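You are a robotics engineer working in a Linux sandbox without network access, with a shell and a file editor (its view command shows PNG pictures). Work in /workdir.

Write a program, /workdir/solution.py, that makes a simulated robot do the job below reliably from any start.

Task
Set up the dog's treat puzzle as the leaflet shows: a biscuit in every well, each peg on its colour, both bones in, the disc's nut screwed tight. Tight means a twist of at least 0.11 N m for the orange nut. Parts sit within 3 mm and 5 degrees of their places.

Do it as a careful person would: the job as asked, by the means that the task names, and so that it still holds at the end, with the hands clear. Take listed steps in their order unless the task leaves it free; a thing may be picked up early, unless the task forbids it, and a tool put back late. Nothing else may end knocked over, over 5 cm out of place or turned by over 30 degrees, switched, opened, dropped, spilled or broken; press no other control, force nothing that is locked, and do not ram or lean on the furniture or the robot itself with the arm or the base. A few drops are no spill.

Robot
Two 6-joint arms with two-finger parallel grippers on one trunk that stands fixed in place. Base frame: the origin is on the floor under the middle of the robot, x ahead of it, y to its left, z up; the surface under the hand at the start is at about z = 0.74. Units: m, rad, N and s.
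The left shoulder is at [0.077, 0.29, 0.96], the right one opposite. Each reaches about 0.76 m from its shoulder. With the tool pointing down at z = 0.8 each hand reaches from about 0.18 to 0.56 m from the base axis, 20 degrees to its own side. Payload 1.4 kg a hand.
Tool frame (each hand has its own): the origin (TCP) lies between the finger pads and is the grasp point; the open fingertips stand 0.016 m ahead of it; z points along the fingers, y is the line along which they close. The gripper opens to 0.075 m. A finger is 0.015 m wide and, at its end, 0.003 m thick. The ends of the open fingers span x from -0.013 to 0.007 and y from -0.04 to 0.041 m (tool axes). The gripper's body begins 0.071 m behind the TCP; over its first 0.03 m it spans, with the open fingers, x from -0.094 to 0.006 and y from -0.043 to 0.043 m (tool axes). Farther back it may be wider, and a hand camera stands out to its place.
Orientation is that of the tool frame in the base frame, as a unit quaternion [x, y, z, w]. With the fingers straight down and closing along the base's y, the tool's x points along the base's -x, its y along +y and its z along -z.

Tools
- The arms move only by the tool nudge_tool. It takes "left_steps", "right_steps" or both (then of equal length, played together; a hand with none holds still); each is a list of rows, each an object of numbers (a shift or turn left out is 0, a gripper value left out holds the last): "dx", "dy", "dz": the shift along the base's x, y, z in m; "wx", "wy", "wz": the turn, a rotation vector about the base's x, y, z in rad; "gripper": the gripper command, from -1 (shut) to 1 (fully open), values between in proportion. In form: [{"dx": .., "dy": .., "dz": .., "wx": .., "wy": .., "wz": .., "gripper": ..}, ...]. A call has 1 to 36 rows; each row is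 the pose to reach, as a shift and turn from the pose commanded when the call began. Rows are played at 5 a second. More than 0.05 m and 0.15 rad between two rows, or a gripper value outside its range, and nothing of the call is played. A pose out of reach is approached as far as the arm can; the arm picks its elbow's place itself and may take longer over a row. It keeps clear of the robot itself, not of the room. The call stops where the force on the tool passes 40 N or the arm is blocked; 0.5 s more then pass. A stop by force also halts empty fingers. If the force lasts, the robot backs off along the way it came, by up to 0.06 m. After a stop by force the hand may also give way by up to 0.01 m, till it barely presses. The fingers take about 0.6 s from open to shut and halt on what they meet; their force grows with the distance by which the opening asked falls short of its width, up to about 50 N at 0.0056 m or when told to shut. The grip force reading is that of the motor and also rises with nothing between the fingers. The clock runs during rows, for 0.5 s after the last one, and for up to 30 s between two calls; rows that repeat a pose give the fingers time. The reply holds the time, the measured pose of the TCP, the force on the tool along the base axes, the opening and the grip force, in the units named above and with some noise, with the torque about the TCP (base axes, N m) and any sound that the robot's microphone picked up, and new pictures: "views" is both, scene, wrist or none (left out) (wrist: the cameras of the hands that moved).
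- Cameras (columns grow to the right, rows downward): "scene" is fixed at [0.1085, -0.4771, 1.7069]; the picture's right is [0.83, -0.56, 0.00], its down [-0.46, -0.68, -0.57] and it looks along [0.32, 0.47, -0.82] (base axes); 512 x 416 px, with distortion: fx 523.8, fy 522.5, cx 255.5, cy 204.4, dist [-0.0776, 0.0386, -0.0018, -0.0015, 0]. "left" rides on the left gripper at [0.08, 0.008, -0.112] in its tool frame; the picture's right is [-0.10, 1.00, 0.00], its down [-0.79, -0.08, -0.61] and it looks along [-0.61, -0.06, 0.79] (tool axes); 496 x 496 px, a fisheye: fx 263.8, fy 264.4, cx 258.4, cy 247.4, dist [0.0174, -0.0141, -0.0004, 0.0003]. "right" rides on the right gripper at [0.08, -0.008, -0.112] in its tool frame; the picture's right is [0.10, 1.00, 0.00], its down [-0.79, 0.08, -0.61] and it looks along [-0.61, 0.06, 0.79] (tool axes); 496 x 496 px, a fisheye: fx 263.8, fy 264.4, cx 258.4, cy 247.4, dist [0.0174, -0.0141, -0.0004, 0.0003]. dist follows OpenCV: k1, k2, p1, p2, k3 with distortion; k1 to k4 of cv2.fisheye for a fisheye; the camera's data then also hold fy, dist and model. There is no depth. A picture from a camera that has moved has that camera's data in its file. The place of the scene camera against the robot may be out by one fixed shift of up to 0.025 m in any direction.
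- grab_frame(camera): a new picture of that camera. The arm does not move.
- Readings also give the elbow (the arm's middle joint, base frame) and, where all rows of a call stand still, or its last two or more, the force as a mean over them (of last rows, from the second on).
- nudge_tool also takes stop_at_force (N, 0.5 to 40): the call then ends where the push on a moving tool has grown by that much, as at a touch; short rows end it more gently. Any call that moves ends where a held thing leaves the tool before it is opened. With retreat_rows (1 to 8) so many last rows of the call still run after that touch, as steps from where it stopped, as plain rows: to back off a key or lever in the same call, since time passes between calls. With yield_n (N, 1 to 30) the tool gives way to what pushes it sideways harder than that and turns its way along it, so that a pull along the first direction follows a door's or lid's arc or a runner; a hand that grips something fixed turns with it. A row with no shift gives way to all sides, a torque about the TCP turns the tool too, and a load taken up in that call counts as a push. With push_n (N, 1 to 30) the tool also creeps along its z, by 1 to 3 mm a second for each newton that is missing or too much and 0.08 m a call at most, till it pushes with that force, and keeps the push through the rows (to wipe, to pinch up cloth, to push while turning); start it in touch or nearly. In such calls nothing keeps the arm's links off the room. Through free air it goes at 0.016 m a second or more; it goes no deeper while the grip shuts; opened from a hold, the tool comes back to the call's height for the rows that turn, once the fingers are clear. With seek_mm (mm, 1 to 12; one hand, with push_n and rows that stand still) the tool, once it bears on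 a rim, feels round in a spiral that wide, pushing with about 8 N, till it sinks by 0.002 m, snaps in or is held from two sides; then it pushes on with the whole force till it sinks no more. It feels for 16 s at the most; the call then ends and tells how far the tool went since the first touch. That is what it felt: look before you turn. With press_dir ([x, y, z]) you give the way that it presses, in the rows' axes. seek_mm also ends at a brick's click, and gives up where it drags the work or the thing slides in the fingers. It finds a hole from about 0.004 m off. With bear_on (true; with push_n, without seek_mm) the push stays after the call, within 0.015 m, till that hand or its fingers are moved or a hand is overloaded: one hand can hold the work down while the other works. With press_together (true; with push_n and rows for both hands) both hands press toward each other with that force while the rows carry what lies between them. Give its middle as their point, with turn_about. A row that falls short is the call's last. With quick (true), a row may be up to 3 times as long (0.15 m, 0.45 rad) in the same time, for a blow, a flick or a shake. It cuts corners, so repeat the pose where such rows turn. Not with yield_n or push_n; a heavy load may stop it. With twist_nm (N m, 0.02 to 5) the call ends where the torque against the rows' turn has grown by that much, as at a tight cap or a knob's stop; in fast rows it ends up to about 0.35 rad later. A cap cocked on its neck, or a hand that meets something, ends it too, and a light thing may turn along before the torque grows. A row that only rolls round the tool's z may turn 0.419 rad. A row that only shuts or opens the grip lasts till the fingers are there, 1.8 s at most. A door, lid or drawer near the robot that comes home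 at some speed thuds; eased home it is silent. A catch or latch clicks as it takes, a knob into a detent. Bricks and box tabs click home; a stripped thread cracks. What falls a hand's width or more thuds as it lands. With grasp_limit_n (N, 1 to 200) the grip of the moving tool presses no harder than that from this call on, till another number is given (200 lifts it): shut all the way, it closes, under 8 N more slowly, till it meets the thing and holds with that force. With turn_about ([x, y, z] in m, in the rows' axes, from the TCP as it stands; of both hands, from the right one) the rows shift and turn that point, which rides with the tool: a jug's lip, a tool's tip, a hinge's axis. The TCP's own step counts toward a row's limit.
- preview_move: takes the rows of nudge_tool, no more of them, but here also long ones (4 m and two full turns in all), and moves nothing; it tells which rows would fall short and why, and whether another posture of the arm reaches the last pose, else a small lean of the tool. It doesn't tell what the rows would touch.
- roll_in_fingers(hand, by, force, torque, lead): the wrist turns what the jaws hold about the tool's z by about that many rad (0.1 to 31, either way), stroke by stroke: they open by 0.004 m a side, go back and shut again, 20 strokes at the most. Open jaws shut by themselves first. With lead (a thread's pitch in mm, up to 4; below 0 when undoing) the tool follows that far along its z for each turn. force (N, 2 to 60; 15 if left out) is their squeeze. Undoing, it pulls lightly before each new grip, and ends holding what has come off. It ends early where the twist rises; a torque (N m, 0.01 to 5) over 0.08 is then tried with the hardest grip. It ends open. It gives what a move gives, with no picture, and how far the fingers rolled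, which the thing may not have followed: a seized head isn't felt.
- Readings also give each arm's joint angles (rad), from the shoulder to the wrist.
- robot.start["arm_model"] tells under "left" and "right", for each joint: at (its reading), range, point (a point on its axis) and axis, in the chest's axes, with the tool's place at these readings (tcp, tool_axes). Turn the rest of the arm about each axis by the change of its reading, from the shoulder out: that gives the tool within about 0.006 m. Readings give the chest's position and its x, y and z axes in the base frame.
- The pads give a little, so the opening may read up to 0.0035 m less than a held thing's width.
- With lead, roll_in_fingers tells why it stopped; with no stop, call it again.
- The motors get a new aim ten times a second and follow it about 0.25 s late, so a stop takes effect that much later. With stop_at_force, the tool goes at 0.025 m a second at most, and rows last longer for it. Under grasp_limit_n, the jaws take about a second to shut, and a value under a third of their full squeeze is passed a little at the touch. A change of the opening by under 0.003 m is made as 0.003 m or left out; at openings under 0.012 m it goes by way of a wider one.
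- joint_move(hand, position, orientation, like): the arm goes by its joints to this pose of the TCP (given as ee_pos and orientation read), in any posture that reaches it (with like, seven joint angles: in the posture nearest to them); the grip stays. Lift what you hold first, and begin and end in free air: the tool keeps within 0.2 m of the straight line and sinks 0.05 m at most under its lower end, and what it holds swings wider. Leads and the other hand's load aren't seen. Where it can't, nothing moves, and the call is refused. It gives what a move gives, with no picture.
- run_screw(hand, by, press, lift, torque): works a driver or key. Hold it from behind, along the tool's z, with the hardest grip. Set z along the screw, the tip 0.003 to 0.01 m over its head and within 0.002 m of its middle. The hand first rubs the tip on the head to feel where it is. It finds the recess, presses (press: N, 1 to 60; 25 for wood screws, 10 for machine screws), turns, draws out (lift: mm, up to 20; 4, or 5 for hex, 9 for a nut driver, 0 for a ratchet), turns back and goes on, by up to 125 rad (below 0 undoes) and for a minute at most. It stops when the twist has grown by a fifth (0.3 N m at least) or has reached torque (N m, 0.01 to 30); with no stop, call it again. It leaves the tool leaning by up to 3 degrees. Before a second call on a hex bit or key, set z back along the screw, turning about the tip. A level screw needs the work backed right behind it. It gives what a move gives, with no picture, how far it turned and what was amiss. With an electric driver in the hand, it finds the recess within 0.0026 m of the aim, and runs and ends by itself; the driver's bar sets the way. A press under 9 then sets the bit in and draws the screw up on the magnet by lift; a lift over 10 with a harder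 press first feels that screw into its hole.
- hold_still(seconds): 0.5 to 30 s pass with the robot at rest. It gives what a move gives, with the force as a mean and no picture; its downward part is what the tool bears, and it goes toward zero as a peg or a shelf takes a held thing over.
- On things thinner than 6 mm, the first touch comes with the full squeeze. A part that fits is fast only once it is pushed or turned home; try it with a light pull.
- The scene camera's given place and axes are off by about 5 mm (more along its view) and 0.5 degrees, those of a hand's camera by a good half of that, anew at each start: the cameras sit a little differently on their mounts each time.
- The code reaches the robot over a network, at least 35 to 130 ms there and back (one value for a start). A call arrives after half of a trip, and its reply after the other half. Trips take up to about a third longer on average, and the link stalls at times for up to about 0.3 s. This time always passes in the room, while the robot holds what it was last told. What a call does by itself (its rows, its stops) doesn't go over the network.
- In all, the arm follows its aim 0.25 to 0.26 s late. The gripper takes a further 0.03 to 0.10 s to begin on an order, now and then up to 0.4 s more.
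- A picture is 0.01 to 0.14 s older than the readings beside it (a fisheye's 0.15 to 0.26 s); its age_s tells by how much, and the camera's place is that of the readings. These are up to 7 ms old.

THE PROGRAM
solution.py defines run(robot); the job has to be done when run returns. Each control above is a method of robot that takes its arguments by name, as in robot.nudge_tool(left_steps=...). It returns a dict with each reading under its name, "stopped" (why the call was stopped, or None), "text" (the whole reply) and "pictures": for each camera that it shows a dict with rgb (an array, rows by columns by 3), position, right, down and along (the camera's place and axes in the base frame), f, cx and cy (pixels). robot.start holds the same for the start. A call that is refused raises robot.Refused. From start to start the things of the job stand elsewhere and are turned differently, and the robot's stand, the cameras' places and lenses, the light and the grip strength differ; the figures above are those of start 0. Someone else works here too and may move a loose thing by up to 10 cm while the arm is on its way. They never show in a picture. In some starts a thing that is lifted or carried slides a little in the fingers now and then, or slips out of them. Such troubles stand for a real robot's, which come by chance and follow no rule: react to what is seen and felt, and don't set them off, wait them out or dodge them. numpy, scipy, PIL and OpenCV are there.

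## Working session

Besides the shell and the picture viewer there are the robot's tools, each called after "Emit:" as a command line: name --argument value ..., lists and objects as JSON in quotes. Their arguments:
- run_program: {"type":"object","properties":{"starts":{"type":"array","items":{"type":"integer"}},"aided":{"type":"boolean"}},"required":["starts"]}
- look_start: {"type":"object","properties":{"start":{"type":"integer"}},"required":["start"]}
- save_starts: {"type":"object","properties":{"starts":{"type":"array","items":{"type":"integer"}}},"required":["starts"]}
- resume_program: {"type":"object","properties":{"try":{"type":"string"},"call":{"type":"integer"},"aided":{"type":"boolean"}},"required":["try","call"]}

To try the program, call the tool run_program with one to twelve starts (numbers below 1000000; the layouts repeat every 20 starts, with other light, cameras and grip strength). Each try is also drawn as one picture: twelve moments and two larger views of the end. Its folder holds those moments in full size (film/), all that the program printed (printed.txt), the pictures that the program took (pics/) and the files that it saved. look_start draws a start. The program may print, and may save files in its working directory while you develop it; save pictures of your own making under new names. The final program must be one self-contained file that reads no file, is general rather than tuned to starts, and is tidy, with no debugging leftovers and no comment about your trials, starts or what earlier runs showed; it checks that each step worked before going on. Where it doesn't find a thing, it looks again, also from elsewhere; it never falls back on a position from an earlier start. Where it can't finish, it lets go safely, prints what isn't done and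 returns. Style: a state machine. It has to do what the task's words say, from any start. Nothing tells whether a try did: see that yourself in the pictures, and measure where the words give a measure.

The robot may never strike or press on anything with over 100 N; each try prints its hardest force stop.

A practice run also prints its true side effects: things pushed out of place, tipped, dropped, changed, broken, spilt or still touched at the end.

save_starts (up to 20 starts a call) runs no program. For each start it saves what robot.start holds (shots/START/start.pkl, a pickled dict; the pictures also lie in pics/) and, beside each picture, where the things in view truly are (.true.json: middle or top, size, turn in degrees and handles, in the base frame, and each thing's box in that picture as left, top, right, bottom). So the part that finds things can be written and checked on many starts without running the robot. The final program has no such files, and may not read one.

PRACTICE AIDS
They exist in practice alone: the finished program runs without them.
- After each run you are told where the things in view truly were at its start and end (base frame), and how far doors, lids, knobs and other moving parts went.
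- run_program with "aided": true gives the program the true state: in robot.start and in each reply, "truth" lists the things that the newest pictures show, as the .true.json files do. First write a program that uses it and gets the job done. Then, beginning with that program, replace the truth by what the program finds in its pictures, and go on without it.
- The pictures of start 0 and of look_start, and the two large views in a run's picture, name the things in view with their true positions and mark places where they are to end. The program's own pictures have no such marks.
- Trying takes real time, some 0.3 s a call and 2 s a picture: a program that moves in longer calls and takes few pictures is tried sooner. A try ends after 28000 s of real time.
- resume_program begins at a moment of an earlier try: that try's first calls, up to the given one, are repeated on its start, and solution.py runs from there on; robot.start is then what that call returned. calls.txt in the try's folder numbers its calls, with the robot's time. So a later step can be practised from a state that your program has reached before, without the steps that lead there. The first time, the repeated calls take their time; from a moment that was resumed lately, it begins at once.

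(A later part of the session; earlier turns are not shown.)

```bash
cd /workdir && ls && cat mk.sh && wc -l src/*.py && cat src/a_geometry.py src/b_vision.py
```

```text
cam.py
dev.py
ed.py
edge.py
errm.py
errm2.py
fing.py
fr.py
fr2.py
fr3.py
geo1.py
geo2.py
hook.py
kin.py
lg.py
mk.sh
ov.py
pics
pics.py
replay.py
rp.py
runs
shots
show.py
shp.py
solution.py
src
start0
t1.py
t10.py
t11.py
t12.py
t13.py
t14.py
t15.py
t16.py
t17.py
t18.py
t2.py
t3.py
t4.py
t5.py
t6.py
t7.py
t8.py
t9.py
tmp
vp.py
vw.py
x1.py
x2.py
x3.py
#!/bin/bash
# mk.sh [experiment file]: builds solution.py with the logging hook
cd /workdir; cat src/*.py $1 hook.py > solution.py; python3 -c "exec(open('solution.py').read())"
  180 src/a_geometry.py
  221 src/b_vision.py
  112 src/c_shapes.py
  299 src/d_arms.py
  262 src/e_scene.py
  338 src/f_moves.py
  243 src/g_job.py
 1655 total
import collections
import copy
import enum
import functools

import cv2
import numpy as np
from scipy.linalg import block_diag
from scipy.spatial import ConvexHull
from scipy.spatial.transform import Rotation

MM = 0.001
DEG = np.pi / 180
UP = np.array([0.0, 0.0, 1.0])


# ---------------------------------------------------------------- poses (4 x 4 matrices)

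def pose(at=(0, 0, 0), axes=None):
    matrix = np.eye(4)
    matrix[:3, 3] = at
    if axes is not None:
        matrix[:3, :3] = axes
    return matrix


def rotation(vector):
    return Rotation.from_rotvec(vector).as_matrix()


def squared(axes):
    """The rotation nearest to three rounded axes, given as rows."""
    return Rotation.from_matrix(np.transpose(axes)).as_matrix()


def level(at, yaw=0.0):
    return pose(at, rotation(yaw * UP))


def inverse(frame):
    return pose(-frame[:3, :3].T @ frame[:3, 3], frame[:3, :3].T)


def carried(frame, points):
    return np.asarray(points) @ frame[:3, :3].T + frame[:3, 3]


def moved(frame, step):
    """The frame shifted by step[:3] and turned about its origin by step[3:], in outer axes."""
    return pose(frame[:3, 3] + step[:3], rotation(step[3:]) @ frame[:3, :3])


def step_to(start, end):
    turn = Rotation.from_matrix(end[:3, :3] @ start[:3, :3].T).as_rotvec()
    return np.r_[end[:3, 3] - start[:3, 3], turn]


def rigid(axes, lever):
    """How a point at the lever's end shifts and turns with shifts along and turns about the axes."""
    return np.block([[axes, np.cross(axes.T, lever).T], [np.zeros((3, 3)), axes]])


def raised(frame, height):
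    return pose(frame[:3, 3] + height * UP, frame[:3, :3])


def yaw_of(frame):
    return np.arctan2(frame[1, 0] - frame[0, 1], frame[0, 0] + frame[1, 1])


def lean_of(frame):
    return np.arccos(np.clip(frame[2, 2], -1, 1))


def wrapped(angle, period=2 * np.pi):
    return (angle + period / 2) % period - period / 2


def length(vectors):
    return np.linalg.norm(vectors, axis=-1)


def unit(vectors):
    return vectors / (length(vectors)[..., None] + 1e-12)


def heading_of(tool):
    return np.arctan2(-tool[0, 1], tool[1, 1])


def tool_axes(heading, tilt):
    """Fingers that close level and lean from straight down by tilt toward the heading."""
    return rotation(heading * UP) @ rotation([0, -tilt, 0]) @ np.diag([-1.0, 1.0, -1.0])


# ---------------------------------------------------------------- shapes

def circle(middle, radius, count=36):
    angles = np.arange(count) * 2 * np.pi / count
    return np.add(middle, radius * np.stack([np.cos(angles), np.sin(angles), 0 * angles], -1))


def rectangle(middle, half_x, half_y):
    return np.add(middle, np.array([[1, -1, 0], [1, 1, 0], [-1, 1, 0], [-1, -1, 0]]) * [half_x, half_y, 0])


def dotted(starts, ends, spacing):
    """Evenly spaced points on the line segments, with the index of each one's segment."""
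    spans = length(ends - starts)
    totals = np.cumsum(spans)
    marks = np.arange(spacing / 2, totals[-1], spacing)
    index = np.searchsorted(totals, marks)
    back = (totals[index] - marks) / spans[index]
    return ends[index] + back[:, None] * (starts - ends)[index], index


class Solid:
    """A convex body."""

    def __init__(self, *point_sets):
        self.points = np.vstack(point_sets)
        hull = ConvexHull(self.points)
        self.planes, face = np.unique(hull.equations.round(7), axis=0, return_inverse=True)
        edges = [(*np.delete(hull.simplices[i], k), face[i], face[j])
                 for i, neighbours in enumerate(hull.neighbors) for k, j in enumerate(neighbours)
                 if face[i] < face[j]]
        self.edges = np.array(edges)

    def outline(self, eye, spacing):
        """Points of the silhouette seen from the eye, with its direction and outward normal there."""
        faces_eye = self.planes[:, :3] @ eye + self.planes[:, 3] > 0
        edges = self.edges[faces_eye[self.edges[:, 2]] != faces_eye[self.edges[:, 3]]]
        if not len(edges):
            return np.zeros((3, 0, 3))
        starts, ends = self.points[edges[:, 0]], self.points[edges[:, 1]]
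        points, index = dotted(starts, ends, spacing)
        along = unit(ends - starts)[index]
        outward = unit(np.cross(along, points - eye))
        outward *= np.sign(np.sum(outward * (points - self.points.mean(0)), 1))[:, None]
        return np.array([points, along, outward])

    def entry(self, eye, points, grown=0.0):
        """Where each ray from the eye enters the body, as a share of the way to its point."""
        gap = self.planes[:, :3] @ eye + self.planes[:, 3] - grown
        rate = (points - eye) @ self.planes[:, :3].T
        share = -gap / np.where(abs(rate) < 1e-12, 1e-12, rate)
        enters = np.where(rate < 0, share, 0).max(1)
        leaves = np.where(rate >= 0, share, np.inf).min(1)
        return np.where(enters < leaves, enters, np.inf)

    def gap(self, points):
        """About how far the points are outside the body; below zero inside."""
        return (points @ self.planes[:, :3].T + self.planes[:, 3]).max(1)


def lathed(*profile, middle=(0, 0)):
    """The convex body of revolution through the (radius, height) pairs, given in mm."""
    return Solid(*[circle((*middle, height), radius) * MM for radius, height in profile])


def extruded(outline, height):
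    return Solid(outline * MM, (outline + height * UP) * MM)


class Mark:
    """A closed line on a level face, anticlockwise from above, across which the cue rises outward."""

    def __init__(self, corners, cue, facing=1, wall=0):
        self.starts = np.asarray(corners) * MM
        self.ends = np.roll(self.starts, -1, 0)
        self.cue, self.facing, self.wall = cue, facing, wall * MM

    def outline(self, eye, spacing):
        if self.facing * unit(eye - self.starts.mean(0))[2] < 0.2:
            return np.zeros((3, 0, 3))
        points, index = dotted(self.starts, self.ends, spacing)
        along = unit(self.ends - self.starts)[index]
        outward = np.cross(along, UP)
        wall_shows = np.sum(outward * (eye - points), 1) < 0
        return np.array([points - np.outer(wall_shows, self.facing * self.wall * UP), along, outward])


# ---------------------------------------------------------------- colours

WOOD = np.array([152.0, 111.0, 67.0])

# Each surface's log(red / green) and log(green / blue), and how far they stray, with the camera balanced on the wood.
COLOURS = {"red": (1.08, 0.15, 0.28, 0.22), "yellow": (0.28, 1.3, 0.17, 0.55), "blue": (-0.43, -0.47, 0.25, 0.25),
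           "green": (-0.46, 0.48, 0.25, 0.25), "orange": (0.64, 0.85, 0.17, 0.3), "crust": (0.38, 0.58, 0.15, 0.17),
           "marrow": (0.7, 0.22, 0.15, 0.18), "rust": (0.57, 0.4, 0.1, 0.15), "cream": (0.06, 0.15, 0.09, 0.09)}


def tint_of(rgb):
    return np.log((rgb[..., :2] + 6) / (rgb[..., 1:] + 6))


def unlike(rgb, *colours):
    """How far pixels are from the nearest of these colours; 1 is the edge of what may still be it."""
    tint = tint_of(rgb)
    return np.min([length((tint - COLOURS[colour][:2]) / COLOURS[colour][2:]) for colour in colours], 0)


def brighter(rgb):
    return np.log(rgb.mean(-1) + 10)


def darker(rgb):
    return -brighter(rgb)


def leaving(colour):
    return lambda rgb: 0.3 * np.minimum(unlike(rgb, colour), 3)


def rises(values):
    return (values[:, 6:] + values[:, 5:-1] + values[:, 4:-2] - values[:, 2:-4] - values[:, 1:-5] - values[:, :-6]) / 3


def entering(colour):
    return lambda rgb: -leaving(colour)(rgb)


def less_red(rgb):
    return tint_of(rgb) @ [-1, 1]


# ---------------------------------------------------------------- pictures

class Picture:
    """A hand camera's picture, with the camera's pose and the fingers that block its view."""

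    def __init__(self, data, camera, gains=1.0, fingers=()):
        self.rgb = (data["rgb"] * gains).astype(np.float32)
        self.focal = np.array([data["f"], data["fy"]])
        self.centre = np.array([data["cx"], data["cy"]])
        self.lens = np.r_[np.asarray(data["dist"])[::-1], 1]
        self.camera = camera
        self.fingers = fingers

    def pixels(self, points):
        """Where points in the camera's frame appear."""
        radius = length(points[..., :2]) + 1e-12
        angle = np.arctan2(radius, points[..., 2])
        scale = angle * np.polyval(self.lens, angle ** 2) / radius
        return points[..., :2] * scale[..., None] * self.focal + self.centre

    def rays(self, pixels):
        """The pixels' directions in the robot's frame."""
        offset = (pixels - self.centre) / self.focal
        angle = bent = length(offset) + 1e-12
        for _ in range(4):
            angle = bent / np.polyval(self.lens, angle ** 2)
        rays = np.concatenate([offset * (np.sin(angle) / bent)[..., None], np.cos(angle)[..., None]], -1)
        return rays @ self.camera[:3, :3].T

    def on_plane(self, pixels, height):
        rays = self.rays(pixels)
        return self.camera[:3, 3] + rays * ((height - self.camera[2, 3]) / np.minimum(rays[..., 2:], -1e-3))

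    def colours(self, pixels):
        grid = pixels.astype(np.float32).reshape(len(pixels), -1, 2)
        found = cv2.remap(self.rgb, grid[..., 0], grid[..., 1], cv2.INTER_LINEAR, borderMode=cv2.BORDER_REPLICATE)
        return found.reshape(*pixels.shape[:-1], 3)

    def shows(self, points):
        """Which points in the camera's frame lie within the picture and clear of the hand."""
        pixels = self.pixels(points)
        clear = np.all((pixels > 5) & (pixels < np.array(self.rgb.shape[1::-1]) - 6), -1)
        clear &= length(pixels - self.centre) < 1.05 * self.focal[0]
        for frame, solid in self.fingers:
            clear &= solid.entry(frame[:3, 3], carried(frame, points), 1 * MM) > 1
        return clear

    def edges(self, pixels, normals, cue, reach, contrast):
        """How far along each normal the best edge lies, and how strong it is.

        An edge is a rise of the cue; with contrast, a change of brightness either way counts too.
        """
        offsets = np.arange(-reach - 3, reach + 3.1, 0.5)
        lines = pixels[:, None] + offsets[:, None] * normals[:, None]
        aside = 0.8 * normals[:, None, ::-1] * [1, -1]
        profile = sum(self.colours(lines + k * aside) for k in (-1, 0, 1)) / 3
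        rise = rises(cue(profile))
        rise += contrast * abs(rises(brighter(profile)))
        rise, offsets = rise[:, 3:-3], offsets[6:-6]
        best = np.argmax(rise * (1 - 0.4 * (offsets / reach) ** 2), 1)
        rows = np.arange(len(pixels))
        window = profile[rows[:, None], best[:, None] + np.arange(13)]
        change = unit(window[:, 9:12].mean(1) - window[:, 1:4].mean(1))
        slope = np.maximum(np.einsum("nsc,nc->ns", np.diff(window, axis=1), change), 0)
        places = np.arange(12) * 0.5 - 2.75
        shift = np.zeros(len(pixels))
        for _ in range(4):
            weight = slope * np.exp(-0.5 * ((places - shift[:, None]) / 1.2) ** 2)
            shift = weight @ places / (weight.sum(1) + 1e-9)
        return offsets[best] + shift, rise[rows, best]


class Shape:
    """A thing's convex pieces, colours and markings, in a frame at the middle of its foot.

    The period is the turn about z after which it looks the same; zero for a round thing.
    Contrast is for things whose colour may not stand out from the wood.
    """

    def __init__(self, solids, marks=(), name="", colours=(), period=0.0, contrast=0.0):
        self.solids, self.marks, self.name, self.colours = solids, marks, name, colours
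        self.period, self.contrast = period, contrast
        self.points = np.vstack([solid.points for solid in solids])
        self.middle = (self.points.min(0) + self.points.max(0)) / 2
        self.height = self.points[:, 2].max()
        self.radius = length(self.points[:, :2]).max()
        self.extent = length(self.points - self.middle).max()

    def gap(self, points):
        return min(solid.gap(points).min() for solid in self.solids)

    def gap_to(self, other, frame):
        """About how far off another shape is, whose pose is given in this one's frame."""
        apart = length(carried(frame, other.middle) - self.middle) - self.extent - other.extent
        if apart > 30 * MM:
            return apart
        return min(self.gap(carried(frame, other.points)), other.gap(carried(inverse(frame), self.points)))

    def lines(self, eye, spacing):
        """The lines that should show from the eye: points, directions and outward normals, and a cue."""
        for solid in self.solids:
            line = solid.outline(eye, spacing)
            free = np.ones(line.shape[1], bool)
            for other in self.solids:
                if other is not solid:
                    free &= np.isinf(other.entry(eye, line[0], -0.1 * MM))
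            yield line[:, free], leaving(self.colours[0])
        for mark in self.marks:
            line = mark.outline(eye, spacing)
            free = np.ones(line.shape[1], bool)
            for solid in self.solids[1:]:
                free &= solid.entry(eye, line[0], -0.3 * MM) > 1
            yield line[:, free], mark.cue


class Fit:
    """A shape matched to the edges of a picture, beginning at a guess.

    The spread says how far the guess may be off: shifts along and turns about the given axes.
    hidden(eye, points) tells which points in the robot's frame other things cover.
    """

    def __init__(self, picture, shape, guess, spread, reaches=(5, 3, 2), hidden=None, axes=np.eye(3)):
        self.picture, self.shape, self.hidden = picture, shape, hidden
        self.pose, self.swell = guess, 0.0
        self.share, self.count, self.information = 0.0, 0, np.zeros((6, 6))
        axes = block_diag(axes, axes, 1)
        stiffness = axes / np.r_[spread, 0.15] ** 2 @ axes.T
        for reach in reaches:
            points, normals, targets, strong = self.measure(reach)
            if strong.sum() < 8:
                self.share = 0.0
                return
            weights = strong / (0.3 + 0.12 * reach) ** 2
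            for _ in range(4):
                misses, slopes = self.misses(points, normals, targets)
                robust = weights / (1 + (misses / (0.22 * reach)) ** 2)
                normal = slopes.T * robust @ slopes
                pull = slopes.T * robust @ misses + stiffness @ np.r_[step_to(guess, self.pose), self.swell]
                step = -np.linalg.solve(normal + stiffness, pull)
                self.pose, self.swell = moved(self.pose, step[:6]), self.swell + step[6]
        self.good = strong & (abs(misses) < 0.8)
        self.count = int(self.good.sum())
        self.share = self.count / len(points)
        self.points = points
        self.information = normal[:6, :6] - np.outer(normal[6, :6], normal[6, :6]) / (normal + stiffness)[6, 6]

    def measure(self, reach):
        picture = self.picture
        to_camera = inverse(picture.camera) @ self.pose
        eye = inverse(to_camera)[:3, 3]
        found = [(np.zeros((0, 3)), np.zeros((0, 2)), np.zeros((0, 2)), np.zeros(0, bool))]
        for line, cue in self.shape.lines(eye, 2.5 * length(eye - self.shape.middle) / picture.focal[0]):
            visible = picture.shows(carried(to_camera, line[0]))
            if self.hidden is not None:
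                visible &= ~self.hidden(picture.camera[:3, 3], carried(self.pose, line[0]))
            if visible.any():
                points, along, outward = line[:, visible]
                pixels, ahead, aside = (picture.pixels(carried(to_camera, points + 0.1 * MM * way))
                                        for way in (0, along, outward))
                normals = unit((ahead - pixels)[:, ::-1] * [1, -1])
                normals *= np.sign(np.sum(normals * (aside - pixels), 1))[:, None]
                offsets, strengths = picture.edges(pixels, normals, cue, reach, self.shape.contrast * (reach <= 4))
                found.append((points, normals, pixels + offsets[:, None] * normals, strengths > 0.08))
        return map(np.concatenate, zip(*found))

    def misses(self, points, normals, targets):
        """Each edge's distance in pixels, and its change with the pose and the swell of all outlines."""
        placed = carried(self.pose, points)
        nudged = placed + 1e-6 * np.vstack([np.zeros(3), np.eye(3)])[:, None]
        pixels = self.picture.pixels(carried(inverse(self.picture.camera), nudged))
        misses = np.sum((pixels - targets) * normals, -1)
        by_shift = (misses[1:] - misses[0]).T / 1e-6
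        by_turn = np.cross(placed - self.pose[:3, 3], by_shift)
        return misses[0] + self.swell, np.c_[by_shift, by_turn, np.ones(len(points))]
```

```bash
cd /workdir && cat src/c_shapes.py src/d_arms.py
```

```text
# ---------------------------------------------------------------- the puzzle, in mm

BOARD_HALF = (110, 150)
BOARD_THICK = 38
SEAT_DEPTH = 6
WELL_RADIUS = 17.6
WELL_DEPTH = 29
SOCKET_RADIUS = 24.25
RECESS_HALF = (40, 24)
STUD_HEIGHT = 40
MAT_THICK = 8
SOCKETS = {"blue": (68, 110), "yellow": (0, 110), "red": (-68, 110)}
RECESSES = [(52, -110), (-52, -110)]
DISC_WELLS = [(30, 30), (30, -30), (-30, 30), (-30, -30)]
WELLS = [*SOCKETS.values(), *DISC_WELLS, *RECESSES]


def entering_wood(rgb):
    return -np.minimum(length(tint_of(rgb) - tint_of(WOOD)), 0.6)


class BoardShape(Shape):
    """The puzzle's base, in a frame at the foot of its stud with y toward the pegs."""

    def __init__(self):
        marks = [Mark(rectangle((0, 0, 0), *BOARD_HALF), darker)]
        marks += [Mark(circle((*well, 0 if well in DISC_WELLS else -SEAT_DEPTH), WELL_RADIUS), brighter)
                  for well in WELLS]
        marks += [Mark(rectangle((*recess, 0), *RECESS_HALF), brighter) for recess in RECESSES]
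        marks += [Mark(circle((*socket, 0), 31.4, 48), entering_wood) for socket in SOCKETS.values()]
        block = extruded(rectangle((0, 0, -BOARD_THICK), *BOARD_HALF), BOARD_THICK)
        super().__init__([block, lathed((4, 0), (4, STUD_HEIGHT))], marks)

    def lines(self, eye, spacing):
        for mark in self.marks:
            line = mark.outline(eye, 1.5 * spacing)
            yield line[:, ~self.covers(eye, line[0], 2 * MM)], mark.cue

    def covers(self, eye, points, margin=0.5 * MM):
        """Which points lie behind the stud, or under the top and not in view through an opening."""
        sunk = points[:, 2] < -0.5 * MM
        crossing = (points + (eye - points) * (points[:, 2:] / (points[:, 2:] - eye[2])))[:, :2] / MM
        inside = np.zeros(len(points), bool)
        for middles, radius in ((DISC_WELLS, WELL_RADIUS), (SOCKETS.values(), SOCKET_RADIUS)):
            for middle in middles:
                inside |= length(crossing - middle) < radius - margin / MM
        for middle in RECESSES:
            inside |= np.all(abs(crossing - middle) < np.subtract(RECESS_HALF, margin / MM), 1)
        beneath = sunk & np.all(abs(crossing) < BOARD_HALF, 1) & ~inside
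        block, stud = self.solids
        behind = sunk & (block.gap(points) > 0) & (block.entry(eye, points) < 1)
        return beneath | behind | (stud.entry(eye, points, margin) < 1)


def peg_shape(colour):
    foot = lathed((21.7, 0), (23.5, 1.5), (23.5, 10), (22.5, 12.1), (17, 23.6))
    return Shape([foot, lathed((17, 23.6), (16.6, 40.5), (15.2, 42))], [], colour + " peg", [colour])


def disc_shape():
    angles = np.linspace(-26, 26, 12) * DEG
    arc = np.stack([np.cos(angles), np.sin(angles), 0 * angles], -1)
    window = Mark(np.vstack([60.8 * arc, 23.8 * arc[::-1]]) + 6 * UP, entering("green"), wall=6)
    plate = Solid(circle((0, 0, 0), 70, 90) * MM, circle((0, 0, 6), 70, 90) * MM)
    hole = Mark(circle((0, 0, 26), 4.5), brighter)
    return Shape([plate, lathed((16, 6), (16, 26))], [window, hole], "disc", ["green"], 2 * np.pi)


def bone_shape():
    """The lid's length lies along x."""
    knuckles = [lathed((8, 6), (8, 24), middle=(x, y)) for x in (25, -25) for y in (5.8, -5.8)]
    shaft = extruded(rectangle((0, 0, 6), 25, 7.3), 18)
    return Shape([extruded(rectangle((0, 0, 0), 39, 23), 6), shaft, *knuckles], [], "bone", ["cream"], np.pi)


def finger_solids(width):
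    tip = [(7.8, 0, 14.7), (-6.7, 0, 14.7), (7.8, 1.2, 14.7), (-6.7, 2, 14.7)]
    knee = [(8, 0, -14.8), (-29.6, 0.4, -14.8), (8, 6.3, -14.8), (-29.6, 10.7, -14.8)]
    root = [(8, 2.5, -57.3), (-63.6, 2.5, -57.3), (8, 23.8, -57.3), (-63.6, 32.8, -57.3)]
    sides = [[(np.array(ring) * MM + [0, width / 2, 0]) * [1, side, 1] for ring in (tip, knee, root)]
             for side in (1, -1)]
    return [Solid(*rings[k:k + 2]) for rings in sides for k in (0, 1)]


class FingertipShape(Shape):
    """The ends of the open fingers, in the tool's frame."""

    def lines(self, eye, spacing):
        for line, _ in super().lines(eye, spacing):
            yield line[:, line[0][:, 2] > -30 * MM], brighter


BOARD = BoardShape()
BISCUIT = Shape([lathed((8.5, 0), (10, 1.8), (10, 16.2), (8.5, 18))],
                [Mark(circle((0, 0, 18), 5.5), less_red), Mark(circle((0, 0, 0), 5.5), less_red, facing=-1)],
                "biscuit", ["crust", "marrow"], contrast=0.5)
NUT = Shape([lathed((17, 7), (17, 21.3))], [Mark(circle((0, 0, 21.3), 4.1), brighter)], "nut", ["orange", "rust"],
            contrast=0.5)
DISC = disc_shape()
BONE = bone_shape()
PEGS = {colour: peg_shape(colour) for colour in SOCKETS}
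OPEN_WIDTH = 75 * MM
FINGERTIPS = FingertipShape(finger_solids(OPEN_WIDTH), colours=["cream"])
HAND_BODY = extruded(rectangle((-45, 0, -112), 53, 75), 55)
CAMERA_BODY = extruded(rectangle((80, 0, -135), 22, 25), 40)


@functools.lru_cache
def hand_shape(width):
    return Shape([*finger_solids(width), HAND_BODY, CAMERA_BODY])


# ---------------------------------------------------------------- arms

JOINTS = [0, 1, 3, 4, 5, 6]
LINK_MASSES = [1.47, 0.98, 0.87, 0.7]
ROW_TIME = 0.2
JOINT_SPEED = 0.55

# What makes a hand's true pose differ from its reading, with the usual value and spread of each part:
# joint zeros, sag under the links' weight, play, the arm's stand, the camera's mount, and the warp that is left.
ZERO, SAG, PLAY, STAND, MOUNT = (slice(k, k + 6) for k in range(0, 30, 6))
WARP, DRIFT = slice(30, 45), slice(39, 45)
USUAL_FAULTS = np.array([0, 5, 0, 8, 0, 0, 0, 0.7, 0, 5, 5, 0, -2.4, -0.6, -0.4, -0.2, -1.1, -0.4,
                         4, 0, 0, 0, -17, 0] + [0] * 21) / 1000
FAULT_SPREADS = np.array([10, 20, 20, 70, 40, 40, 0.01, 0.5, 1, 3, 3, 0.01, 0.5, 0.5, 0.6, 0.5, 0.4, 0.4,
                          5, 5, 5, 3, 6, 2, 3, 3, 3, 6, 6, 6,
                          12, 12, 8, 5, 2, 12, 4, 2, 4, 0.9, 0.7, 0.7, 1.5, 2, 1.5]) / 1000
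FAULTS = len(USUAL_FAULTS)


class Arm:
    """An arm's chain of joints, as its motors read it."""

    def __init__(self, model, chest):
        self.rest = np.array(model["at"])[JOINTS]
        self.limits = np.array(model["range"])[JOINTS]
        self.points = np.array(model["point"])[JOINTS] + chest
        self.axes = unit(np.array(model["axis"])[JOINTS])
        self.tool = pose(np.add(model["tcp"], chest), squared(model["tool_axes"]))

    def chain(self, angles):
        """The tool's pose, and each joint's place and axis."""
        frame, points, axes = np.eye(4), [], []
        for point, axis, turn in zip(self.points, self.axes, rotation(self.axes * (angles - self.rest)[:, None])):
            points.append(carried(frame, point))
            axes.append(frame[:3, :3] @ axis)
            frame = frame @ pose(point - turn @ point, turn)
        return frame @ self.tool, np.array(points), np.array(axes)

    def jacobian(self, angles, point):
        _, points, axes = self.chain(angles)
        return np.vstack([np.cross(axes, point - points).T, axes.T])

    def weight_torques(self, angles):
        tool, points, axes = self.chain(angles)
        middles = [points[1:3].mean(0), points[2:4].mean(0), points[4], points[5] + 0.04 * tool[:3, 2]]
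        return np.array([sum(axes[joint] @ np.cross(middles[link] - points[joint], -9.81 * LINK_MASSES[link] * UP)
                             for link in range(int(np.clip(joint - 1, 0, 3)), 4)) for joint in range(6)])

    def solve(self, target, angles):
        """The joint angles for a pose, and whether they reach it with room to spare."""
        scale = np.array([1, 1, 1, 0.2, 0.2, 0.2])
        low, high = (self.limits + [[0.1, -0.1], [0.1, -0.1], [0.35, -0.1], [0.1, -0.08], [0.1, -0.1], [0.1, -0.1]]).T
        for _ in range(25):
            tool, points, axes = self.chain(angles)
            miss = scale * step_to(tool, target)
            if length(miss) < 2e-5:
                return angles, bool(np.all((angles > low) & (angles < high)))
            slopes = scale[:, None] * np.vstack([np.cross(axes, tool[:3, 3] - points).T, axes.T])
            step = np.linalg.solve(slopes.T @ slopes + 1e-5 * np.eye(6), slopes.T @ miss)
            angles = np.clip(angles + step * min(1, 0.5 / abs(step).max()), *self.limits.T)
        return angles, False


class Calibration:
    """A Kalman filter over both arms' faults and the board's place (x, y, z, yaw)."""

    SIZE = 2 * FAULTS + 4
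    BOARD_PART = slice(2 * FAULTS, SIZE)

    def __init__(self):
        self.values = np.r_[USUAL_FAULTS, USUAL_FAULTS, np.zeros(4)]
        self.covariance = np.diag(np.r_[FAULT_SPREADS, FAULT_SPREADS, np.ones(4)] ** 2)

    @property
    def board(self):
        return level(self.values[self.BOARD_PART][:3], self.values[self.BOARD_PART][3])

    def restart_board(self, frame):
        self.values[self.BOARD_PART] = np.r_[frame[:3, 3], yaw_of(frame)]
        self.covariance[self.BOARD_PART, self.BOARD_PART] += np.diag([0.01, 0.01, 1e-6, 0.25])

    def loosen_board(self):
        """A hand that has pressed on the base may have shifted it."""
        self.covariance[self.BOARD_PART, self.BOARD_PART] += np.diag([0.7 * MM, 0.7 * MM, 0, 0.3 * DEG]) ** 2

    def travel(self, hand, turns):
        """The drift, which no model explains, is renewed as the joints turn."""
        index = np.arange(self.SIZE)[hand.slot][DRIFT]
        kept = np.exp(-0.005 - length(turns) / 1.0)
        self.values[index] *= kept
        self.covariance[index] *= kept
        self.covariance[:, index] *= kept
        self.covariance[index, index] += (1 - kept ** 2) * FAULT_SPREADS[DRIFT] ** 2

    def absorb(self, measure, information, floor):
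        """measure() gives a pose's miss under the present values, and its slopes."""
        noise = np.linalg.inv(information + 1e-3 * np.eye(6)) + np.diag(np.square(floor))
        before = self.values.copy()
        for _ in range(3):
            miss, slopes = measure()
            gain = self.covariance @ slopes.T @ np.linalg.inv(slopes @ self.covariance @ slopes.T + noise)
            self.values = before + gain @ (miss + slopes @ (self.values - before))
        self.covariance -= gain @ slopes @ self.covariance
        self.covariance = (self.covariance + self.covariance.T) / 2

    def board_slopes(self, hand):
        """How the board's pose, as the hand's camera sees it, changes with the filter's values."""
        slopes = np.zeros((6, self.SIZE))
        slopes[:, hand.slot] = -hand.camera_slopes(self.board[:3, 3])
        slopes[:, self.BOARD_PART] = np.eye(6)[:, [0, 1, 2, 5]]
        return slopes

    def board_spread(self, hand):
        slopes = self.board_slopes(hand)
        return np.sqrt(np.diag(slopes @ self.covariance @ slopes.T))

    def see_board(self, hand, fit):
        seen = inverse(fit.picture.camera) @ fit.pose
        self.absorb(lambda: (step_to(self.board, hand.camera @ seen), self.board_slopes(hand)),
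                    fit.information, [2e-4] * 3 + [1e-3] * 3)

    def see_fingers(self, hand, fit):
        """The fit's poses are in the tool's frame."""
        seen = inverse(fit.picture.camera) @ fit.pose
        slopes = np.zeros((6, self.SIZE))
        slopes[:, hand.slot][:, MOUNT] = -rigid(np.eye(3), -hand.mount[:3, 3])
        self.absorb(lambda: (step_to(np.eye(4), hand.mount @ seen), slopes), fit.information, [2e-4] * 3 + [8e-3] * 3)


class Stopped(Exception):
    """A move met something on its way."""


class Hand:
    """Moves one hand in true poses and takes its pictures."""

    def __init__(self, robot, side, calibration):
        self.robot, self.side, self.calibration = robot, side, calibration
        self.slot = slice(0, FAULTS) if side == "left" else slice(FAULTS, 2 * FAULTS)
        start = robot.start
        self.arm = Arm(start["arm_model"][side], start["chest position"])
        self.shoulder = self.arm.points[0]
        self.home = self.shoulder + [0.36, 0, -0.06]
        home_angles = self.arm.solve(pose(self.home, tool_axes(0, 0)), self.arm.rest)[0]
        self.home_slopes = np.vstack([self.arm.jacobian(home_angles, self.home)[:3], np.zeros((3, 6))])
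        self.angles, self.slack = self.arm.rest, np.zeros(6)
        self.gains = np.ones(3)
        self.read(start)
        camera = start["pictures"][side]
        camera = pose(camera["position"], squared([camera["right"], camera["down"], camera["along"]]))
        self.nominal_mount = inverse(self.reading) @ camera
        self.command, self.lag = self.reading, np.zeros(6)

    def read(self, reply):
        side = self.side
        angles = np.array(reply[side + "_joint angles"])[JOINTS]
        tool = self.arm.chain(angles)[0]
        slopes = self.arm.jacobian(angles, tool[:3, 3])[:3]
        angles += slopes.T @ np.linalg.solve(slopes @ slopes.T + 0.01 * np.eye(3), reply[side + "_ee_pos"] - tool[:3, 3])
        self.calibration.travel(self, angles - self.angles)
        self.slack = np.clip(self.slack + (angles - self.angles) / 0.003, -1, 1)
        self.angles = angles
        self.reading = self.arm.chain(angles)[0]
        self.width = reply[side + "_width"]
        self.force = np.array(reply.get(side + "_mean force", reply[side + "_ft_force"]))
        self.twist = reply[side + "_torque"][2]
        self.reply = reply

    # ---- true poses

    @property
    def faults(self):
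        return self.calibration.values[self.slot]

    def true_angles(self, angles):
        faults = self.faults
        return angles + faults[ZERO] + faults[SAG] * self.arm.weight_torques(angles) + faults[PLAY] * self.slack

    def warps(self, angles, point):
        """The shifts and turns of a tool at this point that go with each part of the warp."""
        stretch = np.vstack([np.diag(point - self.home), np.zeros((3, 3))])
        in_plane = rigid(rotation(self.heading_to(point) * UP), np.zeros(3))[:, [0, 2, 4]]
        straightness = 1 / max(angles[2] - 0.25, 0.25) - 1
        return np.hstack([stretch, in_plane, straightness * in_plane, np.eye(6)])

    def true_pose(self, angles):
        """The joints' zeros turn the tool everywhere, but at its home they don't shift it."""
        faults = self.faults
        stand = moved(pose(self.shoulder), faults[STAND] - self.home_slopes @ faults[ZERO]) @ pose(-self.shoulder)
        tool = stand @ self.arm.chain(self.true_angles(angles))[0]
        return moved(tool, self.warps(angles, tool[:3, 3]) @ faults[WARP])

    @property
    def tool(self):
        return self.true_pose(self.angles)

    frame = tool

    @property
    def mount(self):
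        return moved(self.nominal_mount, self.faults[MOUNT])

    @property
    def camera(self):
        return self.tool @ self.mount

    def camera_slopes(self, point):
        """How a point that rides with the camera shifts and turns with each fault."""
        tool, angles = self.tool, self.true_angles(self.angles)
        lever = point - tool[:3, 3]
        joints = self.arm.jacobian(angles, self.arm.chain(angles)[0][:3, 3] + lever)
        return np.hstack([joints - self.home_slopes, joints * self.arm.weight_torques(self.angles), joints * self.slack,
                          rigid(np.eye(3), point - self.shoulder), rigid(tool[:3, :3], point - self.camera[:3, 3]),
                          rigid(np.eye(3), lever) @ self.warps(self.angles, tool[:3, 3])])

    def angles_for(self, target):
        """The readings at which the tool truly has this pose, and whether it is in easy reach."""
        angles, aim = self.angles, moved(target, step_to(self.tool, self.reading))
        for _ in range(3):
            angles, reached = self.arm.solve(aim, angles)
            aim = moved(self.arm.chain(angles)[0], step_to(self.true_pose(angles), target))
        return angles, reached

    def bend_at(self, target):
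        """How far the elbow is from straight at this pose; zero where it is out of reach."""
        angles, reached = self.angles_for(target)
        return angles[2] if reached else 0.0

    def reaches(self, target):
        return self.bend_at(target) > 0.6

    def heading_to(self, point):
        return np.arctan2(*(point - self.shoulder)[1::-1])

    # ---- moves

    def play(self, commands, grip=None, **options):
        """Runs the rows to these commanded poses. Returns why the robot stopped, if it did."""
        for first in range(0, len(commands), 36):
            rows = [dict(zip(("dx", "dy", "dz", "wx", "wy", "wz"), step_to(self.command, command).tolist()))
                    for command in commands[first:first + 36]]
            if grip is not None:
                rows[0]["gripper"] = float(np.clip(2 * grip / OPEN_WIDTH - 1, -1, 1))
            self.read(self.robot.nudge_tool(**{self.side + "_steps": rows}, **options))
            self.command = commands[first:first + 36][-1]
            if self.reply["stopped"] or "out of reach" in self.reply["text"]:
                self.command = self.reading
                return self.reply["stopped"] or "out of reach"
        return None

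    def rows_through(self, targets, speed):
        """Commanded poses for a path that starts and ends gently and that the joints can keep up with."""
        path, times, angles = [self.command], [0.0], self.arm.solve(self.command, self.angles)[0]
        for target in targets:
            start = path[-1]
            step = step_to(start, moved(self.arm.chain(self.angles_for(target)[0])[0], self.lag))
            span = max(length(step[:3]), 0.27 * length(step[3:])) + 1e-6
            count = int(np.ceil(span / (15 * MM)))
            for k in range(1, count + 1):
                path.append(moved(start, step * k / count))
                before, angles = angles, self.arm.solve(path[-1], angles)[0]
                times.append(times[-1] + max(span / count / speed, abs(angles - before).max() / JOINT_SPEED))
        count = int(np.ceil(times[-1] / ROW_TIME + 1.3))
        paces = np.minimum(np.minimum(np.arange(count), np.arange(count)[::-1]) / 2 + 0.5, 1)
        places = np.interp(np.cumsum(paces) / paces.sum() * times[-1], times, np.arange(len(path)))
        index = np.minimum(places.astype(int), len(path) - 2)
        return [moved(path[k], step_to(path[k], path[k + 1]) * (place - k)) for k, place in zip(index, places)]

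    def go(self, *targets, speed=0.16, grip=None, **options):
        """Moves through true poses in free air."""
        rows = self.rows_through(targets, speed)
        reason = self.play(rows + rows[-1:], grip, **options)
        if reason:
            raise Stopped(reason)

    def settle(self, target, across=1 * MM, upright=1.5 * MM, tries=6):
        """Corrects what friction and tremor leave of a move. Returns how far off the tool was."""
        first = step_to(self.tool, target)
        for attempt in range(tries):
            miss = step_to(self.tool, target)
            if length(miss[:2]) < across and abs(miss[2]) < upright and length(miss[3:]) < 1.5 * DEG:
                break
            if attempt:
                self.lag = np.clip(self.lag + 0.6 * miss, *np.outer([-1, 1], [8 * MM] * 3 + [2 * DEG] * 3))
            self.go(target, speed=0.03)
        trace("settle", None, step_to(self.tool, target), attempt)
        return length(first[:3])

    def grip(self, width, force=None):
        options = {} if force is None else {"grasp_limit_n": force}
        self.play([self.command] * 2, width, **options)

    def picture(self):
        self.read(self.robot.hold_still(seconds=0.5))
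        reply = self.robot.grab_frame(camera=self.side)
        fingers = [(self.mount, solid) for solid in (*finger_solids(self.width), HAND_BODY)]
        return Picture(reply["pictures"][self.side], self.camera, self.gains, fingers)
```

```bash
cd /workdir && cat src/e_scene.py
```

```text
# ---------------------------------------------------------------- what is where

TABLE_HEIGHT = 0.74
FARTHEST = 0.74
CELL = 4 * MM

# The parts, each with a colour that gives it away and the area of that colour in square mm.
SOUGHT = [(DISC, "green", 14000), *[(peg, colour, 1900) for colour, peg in PEGS.items()], (BONE, "cream", 3600),
          (NUT, "orange", 900), (BISCUIT, "marrow", 95)]


def board_template(yaw):
    """The bare base as it looks from above."""
    steps = (np.arange(97) - 48) * CELL / MM
    points = np.stack(np.meshgrid(steps, steps, indexing="ij"), -1) @ rotation(yaw * UP)[:2, :2]
    image = np.full((97, 97, 3), (80, 55, 40), np.float32)
    image[np.all(abs(points) < BOARD_HALF, -1)] = WOOD
    for colour, socket in SOCKETS.items():
        redness, yellowness = COLOURS[colour][:2]
        image[length(points - socket) < 31] = 80 * np.exp([redness, 0, -yellowness])
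    for well in WELLS:
        image[length(points - well) < WELL_RADIUS + 2] = (45, 30, 18)
    return image


def board_guesses(picture, height):
    """The likeliest poses of the base, by matching its look against the picture laid flat."""
    def features(rgb):
        return np.dstack([brighter(rgb), 0.8 * tint_of(rgb)]).astype(np.float32)

    xs, ys = np.arange(0.1, 0.95, CELL), np.arange(-0.6, 0.7, CELL)
    points = carried(inverse(picture.camera), np.stack(np.meshgrid(xs, ys, [height], indexing="ij"), -1)[:, :, 0])
    visible = picture.shows(points.reshape(-1, 3)).reshape(points.shape[:2])
    flat = features(picture.colours(picture.pixels(points))) * visible[..., None]
    around = cv2.GaussianBlur(flat, (0, 0), 8) / (cv2.GaussianBlur(1.0 * visible, (0, 0), 8)[..., None] + 1e-6)
    flat = ((flat - around) * visible[..., None]).astype(np.float32)
    found = []
    for yaw in np.arange(-180, 180, 4) * DEG:
        template = features(board_template(yaw))
        template -= cv2.GaussianBlur(template, (0, 0), 8)
        scores = cv2.GaussianBlur(cv2.matchTemplate(flat, template, cv2.TM_CCORR), (0, 0), 1)
        _, score, _, (column, row) = cv2.minMaxLoc(scores)
        found.append((-score, xs[row + 48], ys[column + 48], yaw))
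    return [level((x, y, height), yaw) for _, x, y, yaw in sorted(found)[:5]]


def balance(picture, board):
    """Gains that give the base's bare wood its usual colour."""
    spots = [(x, y, 0) for x in (-90, -80, 80, 90) for y in range(-70, 71, 10)]
    points = carried(inverse(picture.camera) @ board, np.array(spots) * MM)
    points = points[picture.shows(points)]
    if len(points) < 10:
        return np.ones(3)
    return WOOD / np.median(picture.colours(picture.pixels(points)), 0)


def blobs(picture, colour, area):
    """The middles of the patches of a colour that could be about this many square metres of the table."""
    smooth = cv2.GaussianBlur(picture.rgb, (0, 0), 0.8)
    mask = (unlike(smooth, colour) < 1) & (smooth.mean(-1) > (70 if colour == "cream" else 20))
    mask = cv2.morphologyEx(mask.astype(np.uint8), cv2.MORPH_OPEN, np.ones((3, 3), np.uint8))
    _, _, stats, middles = cv2.connectedComponentsWithStats(mask)
    distances = length(picture.on_plane(middles, TABLE_HEIGHT) - picture.camera[:3, 3])
    sizes = stats[:, cv2.CC_STAT_AREA] * (distances / picture.focal[0]) ** 2 / area
    return middles[(sizes > 0.15) & (sizes < 3) & (distances < 0.45) & (np.arange(len(sizes)) > 0)]


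class Thing:
    """A part, which lies about or rides on a hand or on the base."""

    def __init__(self, shape, frame):
        self.shape, self.carrier, self.local = shape, None, frame
        self.fit = None

    @property
    def pose(self):
        return self.local if self.carrier is None else self.carrier.frame @ self.local

    @property
    def middle(self):
        return carried(self.pose, self.shape.middle)

    def put(self, frame, carrier):
        self.carrier, self.local = carrier, frame if carrier is None else inverse(carrier.frame) @ frame

    def covers(self, eye, points):
        frame = inverse(self.pose)
        eye, points = carried(frame, eye), carried(frame, points)
        near = length(np.cross(unit(points - eye), self.shape.middle - eye)) < self.shape.extent + 2 * MM
        if near.any():
            near[near] = np.any([solid.entry(eye, points[near], 1.5 * MM) < 1 for solid in self.shape.solids], 0)
        return near


class Scene:
    """What the cameras have found: the base, and the parts about it, on it and in the hands."""

    def __init__(self):
        self.calibration = Calibration()
        self.things = []

    @property
    def frame(self):
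        return self.calibration.board

    @property
    def table(self):
        return self.frame[2, 3] - BOARD_THICK * MM

    def place(self, shape, x, y, z):
        """A mark for where a part belongs on the base, given in mm."""
        mark = Thing(shape, None)
        mark.put(self.frame @ pose(np.array([x, y, z]) * MM), self)
        return mark

    def on_board(self, point, margin=0.0):
        return bool(np.all(abs(carried(inverse(self.frame), point)[:2]) < np.multiply(BOARD_HALF, MM) + margin))

    def loose(self, shape=None):
        return [thing for thing in self.things if thing.carrier is None and shape in (None, thing.shape)]

    def placed(self, shape=None):
        return [thing for thing in self.things if thing.carrier is self and shape in (None, thing.shape)]

    def hidden(self, but=None, board=True):
        """A test for the points that the base and the things, but one, hide from an eye."""
        def covered(eye, points):
            frame = inverse(self.frame)
            found = board & BOARD.covers(carried(frame, eye), carried(frame, points))
            for thing in self.things:
                if thing is not but:
                    found |= thing.covers(eye, points)
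            return found
        return covered

    def room(self, shape, frame, but=None):
        """About how far a shape at this pose is from the base and from what stands about."""
        others = [(thing.shape, thing.pose) for thing in self.things if thing is not but and thing.carrier in (None, self)]
        return min(shape.gap_to(other, inverse(frame) @ at) for other, at in [(BOARD, self.frame), *others])

    # ---- the base

    def look(self, hand):
        """A new picture. If the base shows in it, that corrects the hand's calibration."""
        picture = hand.picture()
        spread = 3 * self.calibration.board_spread(hand) + ([2 * MM] * 3 + [0.5 * DEG] * 3)
        for reaches, slack in (((6, 4, 2), 1), ((20, 16, 12, 8, 5, 3, 2), 3)):
            fit = Fit(picture, BOARD, self.frame, slack * spread, reaches, self.hidden(board=False))
            picture.board_fit = fit
            if fit.count > 60 and fit.share > 0.65:
                self.calibration.see_board(hand, fit)
                picture.camera = hand.camera
                break
        return picture

    def find_board(self, hand):
        picture = hand.picture()
        fits = [Fit(picture, BOARD, guess, [20 * MM] * 3 + [5 * DEG] * 3, (20, 14, 10, 6, 3, 2), self.hidden(board=False))
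                for guess in board_guesses(picture, TABLE_HEIGHT + BOARD_THICK * MM)]
        fit = max(fits, key=lambda fit: fit.count * fit.share)
        if fit.count < 120 or fit.share < 0.75:
            return False
        self.calibration.restart_board(level(np.r_[fit.pose[:2, 3], TABLE_HEIGHT + BOARD_THICK * MM], yaw_of(fit.pose)))
        self.calibration.see_board(hand, fit)
        hand.gains = hand.gains * balance(picture, fit.pose)
        return True

    # ---- the parts

    def match(self, picture, shape, guess, spread, reaches, known=None, axes=np.eye(3)):
        """The shape's fit near a guess, if its outline and colour bear it out."""
        fit = Fit(picture, shape, guess, spread, reaches, self.hidden(known), axes)
        if fit.count < 14 or fit.share < (0.55 if known else 0.75):
            return None
        inner = carried(inverse(picture.camera) @ fit.pose, 0.8 * fit.points + 0.2 * shape.middle)
        inner = inner[picture.shows(inner)]
        alike = np.mean(unlike(picture.colours(picture.pixels(inner)), *shape.colours) < 1.6) if len(inner) else 0
        return fit if alike > (0.35 if known else 0.6) else None

    def in_view(self, picture, thing):
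        points = carried(thing.pose, thing.shape.points[::5])
        clear = picture.shows(carried(inverse(picture.camera), points))
        clear &= ~self.hidden(thing)(picture.camera[:3, 3], points)
        return clear.mean() > 0.7 and length(thing.middle - picture.camera[:3, 3]) < 0.4

    def ground(self, point):
        """About the height that a loose thing stands at here."""
        return self.frame[2, 3] if self.on_board(point) else self.table + MAT_THICK * MM / 2

    def refit(self, picture, thing):
        """Measures a known thing anew. Returns whether it was there."""
        guess, shape, axes = thing.pose, thing.shape, np.eye(3)
        lean = 3 * DEG if shape.period and self.on_board(guess[:3, 3]) else 0.5 * DEG
        spread = [6 * MM, 6 * MM, 3 * MM, lean, lean, 10 * DEG if shape.period else 0.5 * DEG]
        if thing.carrier is None:
            sight = thing.middle - picture.camera[:3, 3]
            guess = level(guess[:3, 3] + sight * (self.ground(guess[:3, 3]) - guess[2, 3]) / sight[2], yaw_of(guess))
        elif thing.carrier is not self:
            axes = level((0, 0, 0), heading_of(thing.carrier.tool))[:3, :3]
            spread = [3 * MM, 0.7 * MM, 3 * MM, 0.5 * DEG, 2 * DEG, 1 * DEG]
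        fits = []
        for reaches in ((4, 3, 2), (10, 7, 5, 3, 2)):
            fit = self.match(picture, shape, guess, spread, reaches, thing, axes)
            fits += [fit] if fit else []
            if fit and fit.share > 0.85:
                break
        if fits:
            thing.fit = max(fits, key=lambda fit: fit.share)
            thing.put(thing.fit.pose, thing.carrier)
        return bool(fits)

    def holds_biscuit(self, picture, well):
        """Whether a well shows a biscuit's marrow, or something bright on its black floor."""
        def seen(depth):
            grid = np.mgrid[-15:16, -15:16, -depth:1 - depth].reshape(3, -1).T
            points = carried(self.frame, (grid[length(grid[:, :2]) < 15] + [*well, 0]) * MM)
            points = carried(inverse(picture.camera), points[~self.hidden()(picture.camera[:3, 3], points)])
            points = points[picture.shows(points)]
            return picture.colours(picture.pixels(points)) if len(points) else np.zeros((0, 3))

        top, floor = seen(WELL_DEPTH - 18), seen(WELL_DEPTH)
        marrow = np.sum((unlike(top, "marrow") < 1) & (top.mean(-1) > 22))
        bright = np.sum(floor.mean(-1) > 0.4 * WOOD.mean())
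        trace("well", None, [], well, len(top), int(marrow), len(floor), int(bright))
        return marrow > 25 or (len(floor) > 250 and bright > 0.3 * len(floor))

    def take_stock(self, picture):
        """Brings the list of loose things up to date with a picture."""
        for thing in self.loose():
            if self.in_view(picture, thing) and not self.refit(picture, thing):
                self.things.remove(thing)
        for shape, colour, area in SOUGHT:
            for pixel in blobs(picture, colour, area * MM ** 2):
                thing = self.recognise(picture, shape, pixel, colour)
                if thing:
                    self.things.append(thing)

    def recognise(self, picture, shape, pixel, colour):
        """The new thing that a patch of colour belongs to, if any."""
        height = shape.height * (1 if colour == "marrow" else 0.6)
        foot = picture.on_plane(pixel, self.frame[2, 3] + height) - height * UP
        if not self.on_board(foot):
            foot = picture.on_plane(pixel, self.table + MAT_THICK * MM / 2 + height) - height * UP
        eye = picture.camera[:3, 3]
        if foot[0] > FARTHEST or not picture.shows(carried(inverse(picture.camera), [foot + height * UP]))[0]:
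            return None
        if self.hidden()(eye, foot[None] + height * UP)[0] or self.is_known(shape, foot):
            return None
        spread = [15 * MM, 15 * MM, 4 * MM, 0.5 * DEG, 0.5 * DEG, 20 * DEG if shape.period else 0.5 * DEG]
        reach = np.clip(0.5 * shape.radius * picture.focal[0] / length(foot - eye), 4, 12)
        fits = [self.match(picture, shape, level(foot, yaw), spread, (reach, reach, max(reach / 2, 3), 2))
                for yaw in np.arange(0, shape.period or 1 * DEG, 20 * DEG)]
        fit = max(filter(None, fits), key=lambda fit: fit.count * fit.share, default=None)
        if fit and not self.is_known(shape, fit.pose[:3, 3]):
            return Thing(shape, fit.pose)
        return None

    def is_known(self, shape, foot):
        return any(thing.shape.name == shape.name and length(thing.pose[:3, 3] - foot) < 1.2 * shape.radius
                   for thing in self.things)
```

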